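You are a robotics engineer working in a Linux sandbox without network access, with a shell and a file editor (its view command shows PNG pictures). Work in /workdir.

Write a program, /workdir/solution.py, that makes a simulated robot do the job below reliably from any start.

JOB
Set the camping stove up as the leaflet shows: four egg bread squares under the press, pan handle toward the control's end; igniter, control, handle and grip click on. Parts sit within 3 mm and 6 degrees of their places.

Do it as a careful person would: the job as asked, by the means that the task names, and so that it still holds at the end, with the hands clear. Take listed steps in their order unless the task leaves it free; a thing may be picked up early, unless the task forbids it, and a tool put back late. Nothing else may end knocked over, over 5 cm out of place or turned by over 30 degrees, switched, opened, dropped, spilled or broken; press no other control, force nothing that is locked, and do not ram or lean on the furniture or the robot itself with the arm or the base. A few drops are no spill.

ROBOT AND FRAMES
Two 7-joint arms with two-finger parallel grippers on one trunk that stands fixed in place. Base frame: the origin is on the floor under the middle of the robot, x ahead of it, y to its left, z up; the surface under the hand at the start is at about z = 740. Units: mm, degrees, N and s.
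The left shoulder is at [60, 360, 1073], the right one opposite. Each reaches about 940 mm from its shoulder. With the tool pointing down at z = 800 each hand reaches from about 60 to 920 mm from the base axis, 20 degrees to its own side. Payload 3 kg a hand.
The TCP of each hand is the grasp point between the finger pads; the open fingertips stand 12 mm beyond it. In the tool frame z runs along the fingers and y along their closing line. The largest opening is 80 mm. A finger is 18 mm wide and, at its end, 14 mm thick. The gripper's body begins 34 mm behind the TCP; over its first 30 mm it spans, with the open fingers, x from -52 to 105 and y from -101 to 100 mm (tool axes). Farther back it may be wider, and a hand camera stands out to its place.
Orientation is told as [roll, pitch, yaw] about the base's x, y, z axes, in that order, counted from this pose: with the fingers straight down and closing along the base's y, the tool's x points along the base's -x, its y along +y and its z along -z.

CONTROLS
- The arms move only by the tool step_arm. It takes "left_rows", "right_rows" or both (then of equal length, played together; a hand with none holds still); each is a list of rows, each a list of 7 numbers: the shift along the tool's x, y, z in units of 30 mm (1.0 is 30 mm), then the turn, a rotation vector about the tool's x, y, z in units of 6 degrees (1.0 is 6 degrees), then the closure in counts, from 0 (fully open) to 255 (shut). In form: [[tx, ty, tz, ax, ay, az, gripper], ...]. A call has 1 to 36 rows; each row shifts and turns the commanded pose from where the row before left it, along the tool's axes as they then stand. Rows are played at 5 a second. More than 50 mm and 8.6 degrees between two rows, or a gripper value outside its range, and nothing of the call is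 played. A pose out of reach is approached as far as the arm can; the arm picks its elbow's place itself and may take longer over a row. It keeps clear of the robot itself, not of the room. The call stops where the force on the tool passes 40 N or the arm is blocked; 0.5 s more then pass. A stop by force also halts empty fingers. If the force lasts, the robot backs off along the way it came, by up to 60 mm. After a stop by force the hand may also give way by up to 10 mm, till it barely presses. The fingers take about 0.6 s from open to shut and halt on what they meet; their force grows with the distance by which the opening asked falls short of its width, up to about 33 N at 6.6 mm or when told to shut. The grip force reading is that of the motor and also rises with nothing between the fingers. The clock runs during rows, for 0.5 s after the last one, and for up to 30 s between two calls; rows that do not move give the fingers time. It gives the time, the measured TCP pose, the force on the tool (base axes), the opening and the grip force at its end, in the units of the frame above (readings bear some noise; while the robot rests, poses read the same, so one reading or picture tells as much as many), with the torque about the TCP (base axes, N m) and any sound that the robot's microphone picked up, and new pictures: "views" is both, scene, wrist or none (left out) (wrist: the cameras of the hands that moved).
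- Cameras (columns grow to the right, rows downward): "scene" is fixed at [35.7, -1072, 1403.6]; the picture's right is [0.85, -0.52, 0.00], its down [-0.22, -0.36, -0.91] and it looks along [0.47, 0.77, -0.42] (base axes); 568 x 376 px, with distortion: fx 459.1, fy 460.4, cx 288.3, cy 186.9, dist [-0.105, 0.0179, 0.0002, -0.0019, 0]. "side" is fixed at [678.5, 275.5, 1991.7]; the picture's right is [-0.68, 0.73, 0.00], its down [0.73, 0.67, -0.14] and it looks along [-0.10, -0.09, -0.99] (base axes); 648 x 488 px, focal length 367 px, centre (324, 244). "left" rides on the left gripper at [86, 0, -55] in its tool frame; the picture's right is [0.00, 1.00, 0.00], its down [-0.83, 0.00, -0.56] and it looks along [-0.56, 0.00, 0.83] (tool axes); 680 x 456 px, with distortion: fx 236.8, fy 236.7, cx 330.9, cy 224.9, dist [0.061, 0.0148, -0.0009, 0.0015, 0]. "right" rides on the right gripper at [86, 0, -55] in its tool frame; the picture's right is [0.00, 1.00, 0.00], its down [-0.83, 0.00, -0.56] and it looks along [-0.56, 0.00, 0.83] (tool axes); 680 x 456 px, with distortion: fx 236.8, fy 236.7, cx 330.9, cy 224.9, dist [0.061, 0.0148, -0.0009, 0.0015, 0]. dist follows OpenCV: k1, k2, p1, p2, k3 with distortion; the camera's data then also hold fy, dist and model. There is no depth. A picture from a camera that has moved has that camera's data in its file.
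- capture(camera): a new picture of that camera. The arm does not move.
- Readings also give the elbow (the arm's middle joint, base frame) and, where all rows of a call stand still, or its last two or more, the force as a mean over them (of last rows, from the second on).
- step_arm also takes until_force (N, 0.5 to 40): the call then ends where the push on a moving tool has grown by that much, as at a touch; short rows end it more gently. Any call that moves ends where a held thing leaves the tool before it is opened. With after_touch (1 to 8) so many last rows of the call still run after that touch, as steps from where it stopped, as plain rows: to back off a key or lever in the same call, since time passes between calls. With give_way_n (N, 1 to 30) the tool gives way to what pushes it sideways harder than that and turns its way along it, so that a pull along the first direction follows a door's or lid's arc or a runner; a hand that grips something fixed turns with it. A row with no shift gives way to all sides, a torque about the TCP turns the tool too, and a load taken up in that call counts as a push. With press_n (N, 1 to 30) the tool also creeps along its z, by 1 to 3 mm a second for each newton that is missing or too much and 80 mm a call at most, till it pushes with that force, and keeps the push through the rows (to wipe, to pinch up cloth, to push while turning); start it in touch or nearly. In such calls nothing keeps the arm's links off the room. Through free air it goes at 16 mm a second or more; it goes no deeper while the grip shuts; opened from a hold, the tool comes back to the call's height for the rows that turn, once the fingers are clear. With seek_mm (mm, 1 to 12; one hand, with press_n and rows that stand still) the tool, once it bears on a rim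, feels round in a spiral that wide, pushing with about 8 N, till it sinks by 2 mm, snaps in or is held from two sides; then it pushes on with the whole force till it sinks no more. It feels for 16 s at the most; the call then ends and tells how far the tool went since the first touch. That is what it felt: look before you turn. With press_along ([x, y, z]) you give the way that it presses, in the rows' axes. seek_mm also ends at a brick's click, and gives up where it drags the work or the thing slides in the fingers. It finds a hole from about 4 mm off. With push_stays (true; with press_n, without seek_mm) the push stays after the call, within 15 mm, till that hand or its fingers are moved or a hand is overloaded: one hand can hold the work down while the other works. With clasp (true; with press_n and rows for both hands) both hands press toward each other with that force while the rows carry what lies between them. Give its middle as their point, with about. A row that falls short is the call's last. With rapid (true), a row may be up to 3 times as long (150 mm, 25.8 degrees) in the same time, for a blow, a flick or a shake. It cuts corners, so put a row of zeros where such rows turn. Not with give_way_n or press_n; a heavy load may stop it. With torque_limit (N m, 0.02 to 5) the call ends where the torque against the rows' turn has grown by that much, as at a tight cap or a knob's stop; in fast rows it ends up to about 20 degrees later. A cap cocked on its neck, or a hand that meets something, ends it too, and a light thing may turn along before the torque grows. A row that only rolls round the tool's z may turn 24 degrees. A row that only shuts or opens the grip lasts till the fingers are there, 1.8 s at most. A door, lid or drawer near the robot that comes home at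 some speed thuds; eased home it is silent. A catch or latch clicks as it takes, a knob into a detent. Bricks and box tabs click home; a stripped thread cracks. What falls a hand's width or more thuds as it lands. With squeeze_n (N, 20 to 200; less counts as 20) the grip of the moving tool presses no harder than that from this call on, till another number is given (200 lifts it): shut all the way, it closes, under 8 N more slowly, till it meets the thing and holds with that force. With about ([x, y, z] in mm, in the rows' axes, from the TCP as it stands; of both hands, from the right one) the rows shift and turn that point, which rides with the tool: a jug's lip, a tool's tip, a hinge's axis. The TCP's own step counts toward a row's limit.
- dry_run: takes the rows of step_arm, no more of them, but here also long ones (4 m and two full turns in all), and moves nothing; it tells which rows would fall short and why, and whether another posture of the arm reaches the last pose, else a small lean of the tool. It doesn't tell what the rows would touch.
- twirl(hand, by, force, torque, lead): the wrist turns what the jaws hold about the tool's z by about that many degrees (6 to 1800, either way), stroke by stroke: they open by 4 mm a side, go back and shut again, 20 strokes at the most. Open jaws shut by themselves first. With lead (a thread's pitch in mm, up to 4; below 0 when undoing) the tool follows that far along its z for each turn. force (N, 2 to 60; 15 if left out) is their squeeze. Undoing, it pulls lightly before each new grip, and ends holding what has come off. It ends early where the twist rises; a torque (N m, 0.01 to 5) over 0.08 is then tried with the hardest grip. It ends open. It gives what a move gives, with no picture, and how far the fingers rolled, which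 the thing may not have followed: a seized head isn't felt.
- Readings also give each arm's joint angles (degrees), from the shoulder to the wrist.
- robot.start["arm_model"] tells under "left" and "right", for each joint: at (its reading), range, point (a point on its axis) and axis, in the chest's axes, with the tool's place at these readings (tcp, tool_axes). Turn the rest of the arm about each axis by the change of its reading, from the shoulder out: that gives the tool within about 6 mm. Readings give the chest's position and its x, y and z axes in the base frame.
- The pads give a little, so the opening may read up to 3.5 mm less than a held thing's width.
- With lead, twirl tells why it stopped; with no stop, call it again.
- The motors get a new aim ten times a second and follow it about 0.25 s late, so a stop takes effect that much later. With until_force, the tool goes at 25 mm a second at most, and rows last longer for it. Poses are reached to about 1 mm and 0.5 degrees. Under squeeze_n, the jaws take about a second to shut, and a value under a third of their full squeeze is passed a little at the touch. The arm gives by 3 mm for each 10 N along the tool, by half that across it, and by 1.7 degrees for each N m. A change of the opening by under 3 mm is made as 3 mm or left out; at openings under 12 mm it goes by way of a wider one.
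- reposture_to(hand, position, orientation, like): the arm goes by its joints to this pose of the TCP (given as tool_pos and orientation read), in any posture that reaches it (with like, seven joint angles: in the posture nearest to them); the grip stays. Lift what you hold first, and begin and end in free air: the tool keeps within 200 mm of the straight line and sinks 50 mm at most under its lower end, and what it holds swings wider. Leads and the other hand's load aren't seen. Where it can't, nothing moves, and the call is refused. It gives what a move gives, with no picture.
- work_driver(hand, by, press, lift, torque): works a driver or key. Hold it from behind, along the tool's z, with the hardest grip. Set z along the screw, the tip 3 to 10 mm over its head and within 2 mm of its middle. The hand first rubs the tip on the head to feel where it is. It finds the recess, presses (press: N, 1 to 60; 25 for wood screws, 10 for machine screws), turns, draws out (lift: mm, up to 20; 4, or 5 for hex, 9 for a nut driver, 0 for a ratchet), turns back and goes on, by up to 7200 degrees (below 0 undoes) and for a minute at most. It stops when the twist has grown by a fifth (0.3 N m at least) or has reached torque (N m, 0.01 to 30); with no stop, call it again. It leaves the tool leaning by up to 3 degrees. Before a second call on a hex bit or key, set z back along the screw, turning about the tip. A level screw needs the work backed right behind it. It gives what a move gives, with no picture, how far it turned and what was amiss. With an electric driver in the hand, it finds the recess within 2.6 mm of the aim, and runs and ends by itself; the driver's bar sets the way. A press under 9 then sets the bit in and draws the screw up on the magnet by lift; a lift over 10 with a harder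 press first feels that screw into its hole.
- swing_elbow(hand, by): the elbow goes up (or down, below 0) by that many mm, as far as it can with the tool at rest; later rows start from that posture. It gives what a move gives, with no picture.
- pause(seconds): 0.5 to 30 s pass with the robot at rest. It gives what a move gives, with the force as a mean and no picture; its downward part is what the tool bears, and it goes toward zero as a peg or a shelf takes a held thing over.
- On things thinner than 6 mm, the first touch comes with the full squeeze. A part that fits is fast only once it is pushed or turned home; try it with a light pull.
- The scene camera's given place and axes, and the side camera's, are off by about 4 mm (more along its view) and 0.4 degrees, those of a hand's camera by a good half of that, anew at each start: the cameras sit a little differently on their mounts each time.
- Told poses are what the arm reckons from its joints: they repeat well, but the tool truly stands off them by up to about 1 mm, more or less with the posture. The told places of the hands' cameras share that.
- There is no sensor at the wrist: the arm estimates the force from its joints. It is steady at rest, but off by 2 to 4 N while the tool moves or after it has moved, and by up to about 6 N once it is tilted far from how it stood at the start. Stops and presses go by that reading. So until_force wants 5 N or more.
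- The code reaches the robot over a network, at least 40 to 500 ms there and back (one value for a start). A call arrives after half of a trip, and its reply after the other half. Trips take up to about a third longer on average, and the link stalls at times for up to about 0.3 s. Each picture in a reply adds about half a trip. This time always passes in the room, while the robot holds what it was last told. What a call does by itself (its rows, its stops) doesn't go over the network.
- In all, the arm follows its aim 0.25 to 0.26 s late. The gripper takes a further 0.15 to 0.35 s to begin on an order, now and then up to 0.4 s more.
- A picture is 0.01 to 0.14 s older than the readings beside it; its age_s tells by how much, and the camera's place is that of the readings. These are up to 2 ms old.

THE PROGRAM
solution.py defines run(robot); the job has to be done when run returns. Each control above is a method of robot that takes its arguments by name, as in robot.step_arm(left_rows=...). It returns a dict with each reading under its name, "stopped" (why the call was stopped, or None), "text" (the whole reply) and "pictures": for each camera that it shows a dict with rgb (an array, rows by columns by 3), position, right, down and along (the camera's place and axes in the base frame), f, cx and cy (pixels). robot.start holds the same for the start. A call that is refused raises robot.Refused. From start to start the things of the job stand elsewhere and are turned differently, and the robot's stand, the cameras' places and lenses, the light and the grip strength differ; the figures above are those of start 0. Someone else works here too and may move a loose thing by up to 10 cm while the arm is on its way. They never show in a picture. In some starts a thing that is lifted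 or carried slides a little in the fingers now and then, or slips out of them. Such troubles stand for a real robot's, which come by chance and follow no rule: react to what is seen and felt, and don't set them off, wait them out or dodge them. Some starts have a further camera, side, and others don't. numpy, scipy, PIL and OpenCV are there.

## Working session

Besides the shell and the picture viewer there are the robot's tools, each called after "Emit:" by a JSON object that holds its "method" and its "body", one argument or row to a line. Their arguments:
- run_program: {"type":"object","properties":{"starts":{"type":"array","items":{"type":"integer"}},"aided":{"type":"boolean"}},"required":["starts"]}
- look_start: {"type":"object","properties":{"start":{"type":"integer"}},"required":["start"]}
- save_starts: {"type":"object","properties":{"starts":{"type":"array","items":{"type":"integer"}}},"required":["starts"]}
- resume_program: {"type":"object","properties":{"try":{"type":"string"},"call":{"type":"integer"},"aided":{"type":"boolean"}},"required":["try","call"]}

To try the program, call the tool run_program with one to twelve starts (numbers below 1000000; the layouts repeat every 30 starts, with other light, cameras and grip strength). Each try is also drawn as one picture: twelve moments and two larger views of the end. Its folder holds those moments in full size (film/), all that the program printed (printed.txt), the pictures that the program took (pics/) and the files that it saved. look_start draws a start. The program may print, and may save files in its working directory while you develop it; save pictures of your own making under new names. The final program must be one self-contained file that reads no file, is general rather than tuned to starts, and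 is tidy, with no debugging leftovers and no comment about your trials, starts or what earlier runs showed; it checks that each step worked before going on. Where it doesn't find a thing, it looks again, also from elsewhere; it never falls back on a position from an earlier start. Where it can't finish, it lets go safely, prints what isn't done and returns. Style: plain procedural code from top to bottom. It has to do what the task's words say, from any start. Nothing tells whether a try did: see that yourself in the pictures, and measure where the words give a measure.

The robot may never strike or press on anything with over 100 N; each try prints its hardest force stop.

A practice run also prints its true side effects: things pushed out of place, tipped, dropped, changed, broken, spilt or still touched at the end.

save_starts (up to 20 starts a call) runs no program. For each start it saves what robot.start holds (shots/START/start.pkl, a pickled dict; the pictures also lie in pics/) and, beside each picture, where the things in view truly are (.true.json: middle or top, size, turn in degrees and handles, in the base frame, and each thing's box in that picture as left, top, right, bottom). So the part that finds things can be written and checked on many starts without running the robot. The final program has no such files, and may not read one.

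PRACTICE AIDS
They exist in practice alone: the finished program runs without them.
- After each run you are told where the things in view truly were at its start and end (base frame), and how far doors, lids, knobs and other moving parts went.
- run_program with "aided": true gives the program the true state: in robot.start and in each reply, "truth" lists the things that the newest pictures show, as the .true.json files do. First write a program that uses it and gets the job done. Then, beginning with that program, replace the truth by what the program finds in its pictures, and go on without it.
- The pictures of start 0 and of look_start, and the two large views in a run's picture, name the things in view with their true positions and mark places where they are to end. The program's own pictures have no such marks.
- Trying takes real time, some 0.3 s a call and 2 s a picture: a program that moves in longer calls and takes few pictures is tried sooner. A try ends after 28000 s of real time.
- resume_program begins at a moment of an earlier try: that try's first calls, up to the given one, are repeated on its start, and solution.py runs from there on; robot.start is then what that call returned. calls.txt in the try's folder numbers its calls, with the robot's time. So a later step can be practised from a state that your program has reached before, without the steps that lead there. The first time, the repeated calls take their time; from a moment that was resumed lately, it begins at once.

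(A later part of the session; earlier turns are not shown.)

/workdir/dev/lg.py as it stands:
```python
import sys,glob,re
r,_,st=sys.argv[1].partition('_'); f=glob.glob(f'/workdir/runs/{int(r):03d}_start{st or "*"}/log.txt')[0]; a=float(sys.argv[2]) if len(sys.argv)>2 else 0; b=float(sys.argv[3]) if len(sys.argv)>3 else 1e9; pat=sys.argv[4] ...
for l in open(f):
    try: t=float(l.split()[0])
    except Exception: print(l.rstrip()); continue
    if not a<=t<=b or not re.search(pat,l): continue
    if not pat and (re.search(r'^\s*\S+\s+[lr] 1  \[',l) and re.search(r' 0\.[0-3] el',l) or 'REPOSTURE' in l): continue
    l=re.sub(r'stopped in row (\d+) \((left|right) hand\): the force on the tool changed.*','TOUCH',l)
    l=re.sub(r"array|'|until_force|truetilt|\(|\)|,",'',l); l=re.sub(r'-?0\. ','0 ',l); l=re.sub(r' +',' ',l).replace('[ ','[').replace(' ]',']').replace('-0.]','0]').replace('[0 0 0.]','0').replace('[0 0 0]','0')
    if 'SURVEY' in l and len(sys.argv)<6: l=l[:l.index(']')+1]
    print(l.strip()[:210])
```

```bash
cd /workdir && python3 dev/lg.py 036 0 3000 ' T ' | cut -c1-130 | head -60; cat dev/pinches.py
```

```text
77.9 T bread 1 r pre 53.0 ask 48.6: 46.8/1.9 d0.6 [47.4] 47.4/2.1 47.4/2.3 47.4/1.9 47.4/2.3 47.4/2.4
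86.0 T bread 1 r pre 52.5 ask 48.3: 46.6/1.4 d0.6 [47.1] 46.9/2.5 46.8/1.8 46.8/2.1 46.8/2.3 46.9/2.8
95.2 T bread 1 r pre 52.9 ask 48.6: 46.8/2.2 d0.9 [47.7] 48.8/7.1 47.3/3.3 47.3/2.4 47.3/2.2 47.3/2.2
104.0 T bread 1 r pre 52.4 ask 48.3: 48.6/0.1 48.6/2.2 48.6/2.6 48.6/2.6 48.5/2.5
111.7 T bread 1 r pre 52.5 ask 48.6: 49.1/1.8 49.1/2.3 49.1/1.9 49.1/1.8 49.1/1.9
119.1 T bread 1 r pre 53.2 ask 48.3: 49.0/2.6 48.8/2.3 49.0/2.2 49.0/2.9 49.0/2.8
127.7 T bread 1 r pre 52.9 ask 48.6: 46.9/3.0 d0.6 [47.4] 46.9/1.9 46.9/2.2 46.9/2.5 46.9/3.0 46.8/1.9
134.8 T bread 1 r pre 53.0 ask 48.3: 48.6/2.4 48.6/2.2 48.6/2.6 48.6/2.7 48.6/2.4
143.2 T bread 1 r pre 52.7 ask 48.6: 46.9/3.0 d0.9 [47.7] 46.9/2.3 46.9/2.1 46.9/3.1 46.9/2.6 46.9/3.2
150.5 T bread 1 r pre 52.9 ask 48.3: 48.6/2.4 48.6/2.6 48.6/2.2 48.6/2.8 48.6/3.1
158.3 T bread 1 r pre 52.7 ask 48.6: 46.9/2.7 dNone 49.8/0.0 49.8/0.0 49.8/0.1 49.8/0.1
165.7 T bread 1 r pre 52.9 ask 48.3: 48.6/2.6 48.6/2.5 48.6/2.7 48.5/2.8 48.6/3.0
174.4 T bread 1 r pre 52.5 ask 48.6: 46.9/2.7 d0.6 [47.4] 46.9/3.0 46.9/2.4 46.9/3.0 46.9/2.0 46.9/3.2
181.7 T bread 1 r pre 53.0 ask 48.3: 48.6/2.6 48.8/2.3 48.8/2.5 48.8/2.1 48.6/2.9
190.2 T bread 1 r pre 52.9 ask 48.6: 47.1/3.0 d0.9 [48.0] 47.1/3.1 46.9/3.1 46.9/2.9 46.8/2.0 46.9/2.9
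197.6 T bread 1 r pre 52.9 ask 48.3: 48.6/2.3 48.6/2.4 48.6/2.8 48.6/2.7 48.6/2.7
205.1 T bread 1 r pre 52.7 ask 48.6: 46.9/3.0 dNone 46.9/2.6 47.1/3.1 46.9/2.7 46.9/2.7
212.4 T bread 1 r pre 52.9 ask 48.3: 48.6/2.9 48.6/2.0 48.6/2.7 48.6/2.6 48.6/2.2
255.1 T bread 2 l pre 53.0 ask 48.6: 49.6/0.0 49.6/0.0 49.6/0.2 49.6/0.1 49.6/0.1
263.7 T bread 2 l pre 52.5 ask 48.3: 49.5/0.1 49.5/0.1 49.5/0.0 49.5/0.1 49.5/0.2
271.4 T bread 2 l pre 52.5 ask 48.6: 48.8/0.9 48.6/0.3 48.6/0.5 48.8/1.0 49.0/1.4
280.4 T bread 2 l pre 52.7 ask 48.3: 46.6/1.2 d0.9 [47.4] 47.4/2.9 46.8/0.5 46.8/0.5 46.9/1.2 46.9/1.7
288.8 T bread 2 l pre 52.9 ask 48.6: 49.6/0.0 49.6/0.0 49.6/0.0 49.6/0.1 49.6/0.1
297.5 T bread 2 l pre 52.5 ask 48.3: 49.5/0.0 49.5/0.1 49.5/0.0 49.5/0.0 49.5/0.1
305.2 T bread 2 l pre 52.5 ask 48.6: 48.6/0.4 48.8/0.4 48.6/1.0 48.6/0.3 48.8/1.6
314.5 T bread 2 l pre 52.7 ask 48.3: 46.6/1.9 d0.6 [47.1] 46.9/1.1 46.8/0.8 46.8/1.6 46.8/1.5 46.8/1.8
322.2 T bread 2 l pre 52.9 ask 48.6: 49.0/1.0 49.0/0.4 49.0/1.2 49.0/0.5 49.0/0.9
329.6 T bread 2 l pre 53.0 ask 48.3: 48.5/1.4 48.3/0.8 48.5/1.2 48.3/0.5 48.5/0.7
337.2 T bread 2 l pre 52.4 ask 48.6: 48.5/1.4 48.6/0.5 48.5/1.3 48.5/0.9 48.5/1.0
345.6 T bread 2 l pre 52.5 ask 48.3: 49.5/0.1 49.5/0.1 49.5/0.0 49.5/0.1 49.5/0.0
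353.3 T bread 2 l pre 52.4 ask 48.6: 48.6/1.2 48.6/0.5 48.6/1.0 48.8/1.0 48.6/0.3
362.6 T bread 2 l pre 52.7 ask 48.3: 46.2/1.1 d0.6 [46.7] 46.8/1.4 46.6/1.3 46.8/1.4 46.8/1.2 46.8/1.7
374.3 T bread 2 l pre 52.7 ask 48.6: 49.0/0.7 49.0/0.5 49.1/1.2 49.0/0.8 49.0/1.3
382.0 T bread 2 l pre 52.9 ask 48.3: 48.3/1.3 48.1/0.4 48.1/0.6 48.3/1.7 48.1/1.0
389.6 T bread 2 l pre 52.4 ask 48.6: 48.5/1.2 48.6/1.4 48.5/1.0 48.6/1.0 48.5/1.0
398.2 T bread 2 l pre 52.5 ask 48.3: 48.6/0.1 48.3/1.2 48.3/1.1 48.3/1.1 48.3/0.4
436.9 T bread 3 r pre 52.7 ask 48.6: 49.0/1.8 49.1/1.4 49.1/1.6 49.0/0.6 49.0/0.8
444.4 T bread 3 r pre 53.0 ask 48.3: 48.5/1.3 48.5/1.7 48.5/1.9 48.5/2.6 48.6/2.3
453.8 T bread 3 r pre 52.5 ask 48.6: 46.8/2.1 d0.9 [47.7] 47.3/1.5 47.4/2.0 47.4/2.0 47.4/2.6 47.4/2.3
462.2 T bread 3 r pre 52.4 ask 48.3: 46.8/2.0 d0.9 [47.7] 46.6/0.9 46.9/2.3 46.9/2.7 46.8/2.1 46.9/1.8
470.1 T bread 3 r pre 52.9 ask 48.6: 46.8/2.6 dNone 49.8/0.0 49.8/0.1 49.8/0.1 49.8/0.0
477.9 T bread 3 r pre 52.9 ask 48.3: 46.9/2.7 dNone 46.9/2.4 46.9/2.8 46.9/2.5 46.9/2.7
486.5 T bread 3 r pre 53.0 ask 48.6: 47.1/3.2 d0.6 [47.7] 46.8/2.0 46.9/2.4 46.9/2.8 46.9/2.1 46.9/2.6
493.9 T bread 3 r pre 53.0 ask 48.3: 48.8/2.8 49.0/3.0 48.8/2.8 49.0/3.1 49.0/3.3
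502.8 T bread 3 r pre 52.9 ask 48.6: 46.9/2.5 d0.9 [47.7] 46.9/2.2 46.9/2.5 46.9/2.5 46.9/2.5 46.9/3.2
510.1 T bread 3 r pre 53.0 ask 48.3: 48.8/3.2 48.6/2.2 48.8/2.6 48.8/2.5 48.8/2.6
518.0 T bread 3 r pre 52.9 ask 48.6: 46.9/2.4 dNone 46.9/3.3 46.9/3.4 49.8/0.0 49.8/0.1
525.5 T bread 3 r pre 52.9 ask 48.3: 48.6/2.5 48.6/2.3 48.6/2.8 48.6/2.8 48.6/2.6
533.2 T bread 3 r pre 52.5 ask 48.6: 49.1/2.2 49.1/1.7 49.1/1.6 49.1/1.8 49.1/2.3
540.6 T bread 3 r pre 53.2 ask 48.3: 49.0/3.0 49.0/2.1 49.0/3.0 49.0/2.8 49.0/2.3
549.5 T bread 3 r pre 53.0 ask 48.6: 46.9/2.8 d0.9 [47.7] 46.9/2.5 46.9/1.7 46.9/3.1 46.9/2.9 46.9/2.6
556.8 T bread 3 r pre 53.0 ask 48.3: 48.6/2.0 48.8/2.8 48.6/2.9 48.8/2.4 48.8/3.1
564.7 T bread 3 r pre 52.9 ask 48.6: 46.9/2.2 dNone 46.9/2.7 46.9/2.9 46.9/3.4 46.9/2.7
572.0 T bread 3 r pre 52.9 ask 48.3: 48.6/2.5 48.8/3.1 48.8/2.4 48.6/2.9 48.8/2.8
610.8 T bread 4 l pre 52.4 ask 48.6: 49.1/2.8 49.1/2.9 49.1/3.1 49.1/2.7 49.1/3.0
618.4 T bread 4 l pre 53.2 ask 48.3: 49.0/3.2 49.0/2.8 49.0/3.1 49.0/1.8 49.0/2.6
626.8 T bread 4 l pre 52.9 ask 48.6: 46.9/2.9 d0.9 [47.7] 46.9/2.6 46.9/3.0 46.9/2.5 46.9/2.6 46.9/2.8
634.5 T bread 4 l pre 52.9 ask 48.3: 48.6/2.9 48.6/2.8 48.6/2.6 48.6/2.9 48.6/3.1
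642.4 T bread 4 l pre 52.7 ask 48.6: 46.9/2.5 dNone 46.9/2.5 46.9/3.2 49.8/0.1 49.8/0.0
650.0 T bread 4 l pre 52.9 ask 48.3: 46.9/2.7 dNone 46.9/2.2 46.9/2.8 46.9/2.6 46.9/3.0
import sys,re,glob
for r in sys.argv[1:]:
  for f in sorted(glob.glob(f'/workdir/runs/{r}*/log.txt')):
    print('==',f.split('/')[3]); on=False; last=''
    for l in open(f):
        w=l.split()
        if 'PLAN' in l and len(w)>2: last=w[2]
        if " fit " in l and w[1]=='fit' and not on: name=w[2]
        if "'until_force': 7" in l and name=='bread': on=True; print(f'\n{w[0]}',end=' '); continue
        m=re.search(r' [lr] (\d+) .*gap ([\d.]+) ([\d.]+)',l)
        if on and m and int(m[1])<=2: print(f'{m[2]}/{m[3]}',end=' ') if float(m[2])<51 or 56<float(m[2])<64 else print('|',end=' ')
        elif on: on=False; print('=>',l[7:30].strip(), l.strip()[-8:] if 'load' in l else '',end='')
    print()
```

```bash
cd /workdir && python3 dev/pinches.py 034 035 | cut -c1-220
```

```text
== 034_start5

== 034_start7

218.9 | 60.8/0.5 | 62.0/0.6 62.0/0.3 | 60.1/0.4 | 61.2/0.7 61.2/1.1 => load bread 1 prior | gap 61.2
294.2 => r 10 {'until_force' 
337.9 | 48.8/1.6 48.8/1.5 => load bread 2 prior | gap 48.8
727.3 | 48.8/0.6 48.8/0.7 => load bread 1 prior | gap 48.8
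788.4 | 48.8/1.2 48.8/0.2 | 48.0/1.6 48.4/2.5 => load bread 2 prior | gap 48.4
852.2 | 48.8/0.8 48.8/0.3 | 48.0/0.1 48.0/0.7 | 41.0/10.3 | 48.0/1.2 48.0/0.1 | 47.2/1.0 47.2/1.1 => load bread 3 prior | gap 47.2
931.4 | 49.5/0.0 49.5/0.1 | 46.4/2.0 | 46.4/2.9 | 48.0/2.4 48.4/2.2 => REPOSTURE right 53 34 j 
== 034_start8

245.9 | 46.5/1.2 | 48.6/1.3 48.6/1.1 => load bread 4 prior | gap 48.6
337.5 | 62.3/0.2 62.3/0.1 | 61.2/1.2 61.2/1.0 | 61.6/0.5 61.6/0.9 | 60.5/0.9 60.5/0.4 60.5/0.8 | 59.1/1.1 | 60.2/0.5 60.2/1.4 => load bread 4 prior | gap 60.2
984.7 | 49.0/2.2 49.0/3.1 => load bread 1 prior | gap 49.0
1039.1 | 48.6/0.4 49.0/1.2 | 47.9/0.5 47.9/0.8 => load bread 2 prior | gap 47.9
1104.0 | 46.5/1.7 | 49.3/1.7 49.3/1.9 => REPOSTURE left 38 38 j3 
1147.4 | 46.9/2.5 | 48.6/0.2 48.6/0.4 | 47.9/1.1 47.9/1.6 => REPOSTURE left 38 39 j3 
== 034_start9

560.9 | 48.9/1.1 48.9/1.0 => load bread 1 prior | gap 48.6
612.2 | 46.8/2.7 | 46.8/2.0 | 46.8/2.2 | 46.8/2.0 | 46.8/2.8 | 46.8/2.3 | 46.8/1.9 | 46.8/2.3 | 46.8/2.5 | 46.8/1.9 | 46.8/1.6 47.4/2.2 40.5/9.9 46.8/1.9 => REPOSTURE right 48 31 j 
698.8 | 46.8/1.4 | 46.8/1.9 | 46.8/1.7 | 49.8/0.0 49.8/0.0 | 48.6/2.0 48.6/1.8 => load bread 3 prior | gap 48.6
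750.0 | 49.5/0.0 49.5/0.0 | 48.0/1.5 47.7/1.0 => load bread 4 prior | gap 48.3
== 035_start11

379.8 | 48.4/0.9 48.6/1.0 => l 11  [524.4, -151. 
430.7 | 46.5/1.5 | 49.2/1.6 49.2/1.5 => load bread 3 prior | gap 49.2
947.5 | 49.0/0.8 49.0/0.5 | 48.5/2.5 48.7/2.3 => load bread 1 prior | gap 48.8
1020.2 | 48.5/0.4 48.7/1.1 => REPOSTURE left 36 35 j3 
1072.0 | 49.5/0.1 49.5/0.1 | 47.7/0.7 47.7/0.8 | 47.9/0.6 47.9/0.5 | 46.0/0.7 | 47.2/1.0 47.3/0.3 | 46.5/0.9 46.5/0.5 => REPOSTURE left 58 32 j3 
1170.7 | 48.8/0.7 48.8/0.7 | 48.0/0.4 48.0/0.4 | 46.2/1.0 | 46.2/1.8 | 47.9/2.5 47.9/2.1 => REPOSTURE right 36 36 j 
== 035_start12

568.7 | 49.0/0.0 48.5/0.7 | 46.4/1.3 | 46.2/1.3 | 46.4/1.0 | 46.4/1.4 | 46.2/1.1 | 46.4/1.5 | 46.2/1.0 | 46.6/1.7 | 46.6/1.7 | 46.2/1.4 46.2/1.3 46.2/1.0 => REPOSTURE right 41 41 j 
651.8 | 46.8/1.9 | 48.6/0.5 48.6/1.1 => load bread 2 prior | gap 49.0
720.2 | 48.8/0.6 48.8/0.6 | 46.6/1.8 | 46.4/2.0 | 46.6/1.9 | 46.6/1.7 | 47.9/1.7 47.8/0.9 => REPOSTURE left 36 36 j3 
787.9 | 46.8/1.8 | 48.6/0.1 49.1/1.2 => load bread 4 prior | gap 49.1
== 035_start13

235.3 => l 10 {'until_force' 
254.1 | 48.9/0.9 48.9/1.3 => REPOSTURE left 39 39 j3 
293.1 | 49.0/0.4 49.0/0.2 | 48.3/1.2 48.1/0.7 => load bread 2 prior | gap 48.1
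643.9 | 46.6/2.6 | 48.6/1.4 48.6/1.8 => load bread 1 prior | gap 48.8
688.5 | 48.9/1.0 48.9/1.7 => load bread 2 prior | gap 49.2
745.9 | 48.8/0.1 48.8/0.6 | 47.9/0.0 47.9/0.6 | 41.2/11.2 | 47.9/0.0 48.0/1.7 => load bread 3 prior | gap 48.0
832.5 | 48.9/0.5 48.9/1.1 | 48.1/1.0 48.1/1.5 => REPOSTURE left 36 36 j3 
== 035_start14

957.8 | 49.9/0.0 49.9/0.0 | 48.0/1.3 48.4/1.9 => load bread 1 prior | gap 48.4
1020.1 | 48.7/0.9 48.7/0.9 => load bread 2 prior | gap 48.4
```

```bash
cd /workdir && python3 dev/lg.py 035_14 990 1100 | cut -c1-190
```

```text
993.0 fit pan v [91] s=0.63 d [-0.3 -0.3 0] [0 0 -0.1] | err [0 0.2] z 0.3 yaw -0.6 0
993.0 fit bread 1 v [91] s=0.73 d [-0.5 -0.1 0] [0 0 0.5] | err [0.6 0] z -0.1 yaw 0.6 0
993.0 MISFIT bread 1 0.0 0.7 0.8
993.0 PLAN bread 2 left final c2.8 take [783.6 79. 758.5 1.3 -4.8 -164.9] put [664.2 26.8 870.4 0 5. -0.2]
993.0 PLAN bread 4 left final c9.7 take [793.6 -3.2 758.5 -1.4 -9.9 -187.9] put [663.9 15.3 870.4 10 0 -90.2]
993.0 PLAN bread 3 right final c4.1 take [783.4 -81.5 758.5 0.1 -5. 181.3] put [664.2 26.8 870.4 0 5. -0.2]
993.0 PLAN bread 2 left final c2.8 take [783.6 79. 758.5 1.3 -4.8 -164.9] put [664.2 26.8 870.4 0 5. -0.2]
1016.3 fit bread 2 v [92] s=0.71 d [0.3 0.7 0] [0 0 0.4] | err [-0.9 -0.2] z 0.0 yaw 0.5 0
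1020.1 l 9 {: 7} [784.1 80.0 757.9] F [-0.3 0.6 0.2] gap 65.4 0.1 el14
1022.5 l 1 [784.1 80.0 758.0] F [-0.3 0.4 0.2] gap 48.7 0.9 el14
1024.2 l 1 [784.1 80.0 758.0] F [-0.2 0.4 0.3] gap 48.7 0.9 el14
1033.5 load bread 2 prior | err [74.1 -3.9] z 49.6 yaw -0.2 0 gap 48.4
1033.5 fit bread 2 v [93] s=0.12 d [0.5 -0.2 0.1] 0 | err [74.6 -4.1] z 49.7 yaw -0.2 0
1033.5 fit bread 2 v [93] s=0.42 d [8.9 0 8.4] [0 -0.6 0] | err [83. -4.] z 58.0 yaw -0.2 0
1033.5 fit pan v [93] s=0.59 d [-0.6 0.3 0] [0 0 0.1] | err [-0.3 0.7] z 0.3 yaw -0.5 0
1037.3 l 9 {: 5} [655.2 22.0 869.7] F [-0.1 0.5 0.5] gap 48.4 0.0 el36 TOUCH
1037.3 PRINT bread 2: it met something on its way down
1050.2 l 9 {: 5} [784.0 79.0 769.7] F [-0.4 -0.6 -0.5] gap 48.4 0.0 el19 TOUCH
1052.7 PRINT gave up dev limit
1052.7 END real 1110 cpu 140
1052.7 PRINT TRUE MISFIT bowl 1.0 base 1.0 ring 1.4 cover 1.4 dz5 tilt180 stand 1.4/0 pan 1.1/0 bread 122.2/16 dz-112 bread 144.7/-9 dz-112 bread 123.7/1 dz-112 bread 0.6/-0 press 345.7/-4 d
```

```bash
cd /workdir && for f in runs/0{2[1-9],3*}*/log.txt; do n=$(grep -c 'left the tool' $f); echo "$f $n $(grep -E 'PRINT' $f | grep -vE 'MISFIT|Not done|set up' | sed 's/PRINT//' | tr -s ' ' | cut -c1-50 | tr '\n' ';' | cut -c1-400)"; done | sed 's/runs\///; s/\/log.txt//'; grep -h 'left the tool' runs/03*/log.txt | cut -c1-130 | head -40
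```

```text
021_start6 2  200.4 making way: it is no longer where it was; 512.2 handle: the other hand did not reach the fl; 653.5 bread 1: the part slipped out of the finger; 708.1 bread 1: the part slipped out of the finger; 709.7 gave up (dev limit);
022_start6 1 
023_start6 2  46.6 igniter: it is no longer where it was; 733.5 bread 2: it did not follow the fingers; 790.6 bread 2: the pan is no longer where it was; 872.7 bread 2: it is not where it was put; 874.4 gave up (dev limit);
023_start9 0  350.3 cover: no hand can get at it; 386.6 cover: no hand can get at it; 425.7 cover: no hand can get at it; 464.8 cover: no hand can get at it; 464.8 gave up (dev limit);
024_start6 20 
024_start9 38 
025_start6 0 
025_start9 0 
026_start3 0 
026_start8 0 
027_start1 0  82.7 igniter: the left arm was stopped: stopped i; 83.7 igniter: the left arm was stopped: stopped i; 120.1 igniter: no hand can get at it; 214.5 igniter: the jaws did not close on it; 306.9 igniter: the jaws did not close on it; 310.1 gave up (dev limit);
027_start6 1 
028_start1 0 
029_start1 0 
030_start0 5  192.6 making way: it is no longer in the hand; 265.9 making way: it did not follow the fingers; 828.8 bread 3: no hand can get at it; 943.5 bread 3: the pan is no longer where it was; 964.3 gave up (dev limit);
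030_start1 3 
031_start10 1  554.2 bread 1: the jaws did not close on it; 672.8 bread 2: the jaws did not close on it;
031_start2 2  135.5 control: it is no longer where it was; 973.8 withdrawing: there is no free way for the r; 973.8 withdrawing: there is no free way for the r; 973.8 withdrawing: there is no free way for the r;
031_start3 0  969.3 press: the fingers met something on their w;
031_start4 1  116.6 igniter: it is no longer in the hand; 210.7 igniter: it is nowhere to be seen; 317.8 igniter: it is nowhere to be seen; 424.8 igniter: it is nowhere to be seen; 532.6 igniter: it is nowhere to be seen; 532.6 gave up (dev limit);
032_start0 3  268.6 bowl: it is no longer in the hand; 328.8 bowl: it is no longer where it was;
032_start4 4 
032_start5 0  238.3 bowl: there is no free way for the left han; 240.3 bowl: there is no free way for the left han; 242.2 bowl: there is no free way for the left han; 244.0 bowl: there is no free way for the left han; 245.3 bowl: there is no free way for the left han; 246.6 bowl: there is no free way for the left han; 246.6 bowl: there is no free way for the left han; 246.6 bowl: there is no free way for the l
032_start7 10  129.8 control: the left arm was stopped: stopped ; 150.3 control: the left arm was stopped: stopped ; 171.2 control: the left arm was stopped: stopped ; 464.6 bowl: it is no longer where it was; 709.3 stand: there is no free way for the left ha; 711.5 stand: there is no free way for the left ha; 713.6 stand: there is no free way for the left ha; 715.3 stand: there is no free way for the left ha; 
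033_start7 0 
034_start5 0  465.4 handle: there is no free way for the left h; 514.4 handle: there is no free way for the left h; 561.1 handle: there is no free way for the left h; 608.8 handle: there is no free way for the left h; 655.3 handle: there is no free way for the left h; 655.3 gave up (dev limit);
034_start7 5 1016.3 press: it is no longer in the hand;
034_start8 6  261.2 making way: it is no longer in the hand; 406.6 bowl: it is no longer in the hand; 765.9 handle: the other hand has no room to hold ;
034_start9 1 
035_start11 2 
035_start12 0 
035_start13 0 
035_start14 3  128.6 igniter: it is no longer in the hand; 342.5 making way: it is no longer where it was; 498.3 base: it is no longer in the hand; 656.2 cover: it is no longer in the hand;1037.3 bread 2: it met something on its way down;1052.7 gave up (dev limit);
036_start12 3 
036_start9 0 
 173.8     l 1  [773.9, 120.2, 758.5] F [-0.5, 0.5, 3.9] gap 62.3 0.7 el6  stopped in row 1 (left hand): the held thing left the t
 177.3     l 1  [774.0, 120.2, 758.8] F [-0.4, 0.4, 4.2] gap 61.4 0.5 el6  stopped in row 1 (left hand): the held thing left the t
 180.8     l 1  [774.2, 120.3, 759.4] F [-0.6, 0.4, 4.3] gap 58.5 2.3 el6  stopped in row 1 (left hand): the held thing left the t
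 182.1     l 1  [774.1, 120.4, 759.7] F [-0.8, 0.2, 4.0] gap 51.5 10.1 el6  stopped in row 1 (left hand): the held thing left the 
 929.2     r 2  [788.7, 27.4, 758.5] F [1.5, 0.7, 2.4] gap 47.0 2.5 el19  stopped in row 2 (right hand): the held thing left the t
 308.1     r 1  [789.4, -32.9, 759.1] F [-0.3, 1.6, 2.6] gap 61.5 0.8 el16  stopped in row 1 (right hand): the held thing left the
 311.9     r 1  [789.4, -32.9, 759.3] F [-0.3, 1.7, 2.7] gap 60.3 1.4 el16  stopped in row 1 (right hand): the held thing left the
 815.1     r 9 {'until_force': 5} [600.3, -45.0, 870.4] F [0.4, 1.0, 3.3] gap 47.1 3.4 el20  stopped in row 9 (right hand): the he
 759.8     l 1  [778.9, 135.5, 758.9] F [-1.8, -0.9, 1.1] gap 45.1 0.8 el7  stopped in row 1 (left hand): the held thing left the 
 797.7     r 1  [606.4, -178.6, 758.1] F [-1.0, -0.2, 0.5] gap 46.7 0.8 el16  stopped in row 1 (right hand): the held thing left t
 801.8     r 2  [606.5, -178.6, 758.3] F [-1.0, -0.3, 0.8] gap 46.1 1.2 el16  stopped in row 1 (right hand): the held thing left t
 116.6     r 5  [642.1, -35.0, 862.0] F [0.4, 0.6, 0.0] gap 0.0 26.5 el39  stopped in row 5 (right hand): the held thing left the 
 178.1     l 1  [773.9, 120.6, 758.0] F [-1.0, 0.0, 1.9] gap 62.1 0.1 el6  stopped in row 1 (left hand): the held thing left the t
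 182.1     l 1  [773.9, 120.6, 758.0] F [-1.0, 0.0, 1.8] gap 61.4 0.5 el6  stopped in row 1 (left hand): the held thing left the t
 268.6     l 5  [651.0, 517.1, 807.3] F [-2.3, 0.3, 1.5] gap 0.0 24.3 el23  stopped in row 5 (left hand): the held thing left the 
 212.6     l 1  [785.6, 102.7, 759.2] F [-0.2, 0.2, 0.4] gap 61.0 1.5 el11  stopped in row 1 (left hand): the held thing left the 
 218.6     l 1  [785.6, 102.6, 759.4] F [-0.2, 0.2, 0.3] gap 61.3 0.9 el11  stopped in row 1 (left hand): the held thing left the 
 222.8     l 1  [785.6, 102.5, 759.6] F [0.0, 0.2, 0.5] gap 60.5 0.8 el11  stopped in row 1 (left hand): the held thing left the t
 226.8     l 1  [785.6, 102.5, 759.8] F [0.0, 0.2, 0.7] gap 60.0 1.3 el11  stopped in row 1 (left hand): the held thing left the t
 291.5     l 1  [800.7, 68.2, 758.8] F [0.9, -1.2, 0.6] gap 61.6 0.3 el6  stopped in row 1 (left hand): the held thing left the to
 296.4     l 1  [800.8, 68.2, 759.0] F [0.7, -1.3, 0.9] gap 58.5 2.2 el6  stopped in row 1 (left hand): the held thing left the to
 303.7     l 1  [800.8, 68.3, 759.2] F [0.7, -1.1, 0.5] gap 60.8 0.2 el6  stopped in row 1 (left hand): the held thing left the to
 308.5     l 1  [801.1, 68.3, 759.4] F [0.7, -1.2, 0.6] gap 59.3 1.1 el6  stopped in row 1 (left hand): the held thing left the to
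 311.6     l 2  [801.1, 68.3, 759.5] F [0.9, -1.2, 0.7] gap 60.5 0.5 el6  stopped in row 1 (left hand): the held thing left the to
 315.4     l 1  [801.2, 68.4, 759.7] F [0.8, -1.2, 0.4] gap 58.9 1.8 el7  stopped in row 1 (left hand): the held thing left the to
 318.2     l 1  [801.2, 68.3, 760.0] F [0.8, -1.4, 0.7] gap 58.9 1.5 el7  stopped in row 1 (left hand): the held thing left the to
 320.9     l 1  [801.2, 68.3, 760.2] F [1.0, -1.3, 0.3] gap 58.9 1.1 el7  stopped in row 1 (left hand): the held thing left the to
 323.8     l 1  [801.3, 68.3, 760.4] F [1.2, -1.3, 0.7] gap 60.1 0.5 el7  stopped in row 1 (left hand): the held thing left the to
 329.4     l 2  [801.1, 68.4, 760.7] F [1.1, -1.2, 0.9] gap 59.7 1.1 el7  stopped in row 1 (left hand): the held thing left the to
 221.9     l 1  [801.2, 68.6, 758.9] F [2.9, -0.6, 0.6] gap 60.8 0.5 el14  stopped in row 1 (left hand): the held thing left the t
 224.7     l 1  [801.2, 68.7, 759.0] F [3.1, -0.6, 0.8] gap 62.0 0.6 el14  stopped in row 1 (left hand): the held thing left the t
 229.8     l 1  [801.2, 68.7, 759.2] F [2.9, -0.5, 0.5] gap 60.1 0.4 el14  stopped in row 1 (left hand): the held thing left the t
 232.5     l 1  [801.2, 68.6, 759.6] F [2.9, -0.5, 0.4] gap 61.2 0.7 el15  stopped in row 1 (left hand): the held thing left the t
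1016.3     l 5  [866.1, 215.6, 811.8] F [2.2, -2.3, 0.0] gap 0.0 30.2 el16  stopped in row 4 (left hand): the held thing left the 
 344.7     r 1  [810.1, -5.7, 758.3] F [-0.8, -0.6, 1.3] gap 61.2 1.2 el9  stopped in row 1 (right hand): the held thing left the 
 353.9     r 2  [810.1, -5.6, 758.6] F [-0.7, -0.4, 1.1] gap 60.5 0.4 el9  stopped in row 1 (right hand): the held thing left the 
 357.0     r 1  [810.1, -5.8, 758.9] F [-0.9, -0.4, 1.0] gap 59.1 1.1 el9  stopped in row 1 (right hand): the held thing left the 
 359.6     r 1  [810.2, -5.8, 759.0] F [-0.8, -0.5, 1.0] gap 60.2 0.5 el9  stopped in row 1 (right hand): the held thing left the 
 406.6     l 5  [643.1, 513.9, 807.6] F [0.8, -0.5, -0.9] gap 0.0 29.1 el32  stopped in row 5 (left hand): the held thing left the
1000.4     l 8 {'until_force': 5} [603.3, 135.3, 870.0] F [0.2, -0.6, 0.5] gap 48.6 1.1 el25  stopped in row 8 (left hand): the he
```

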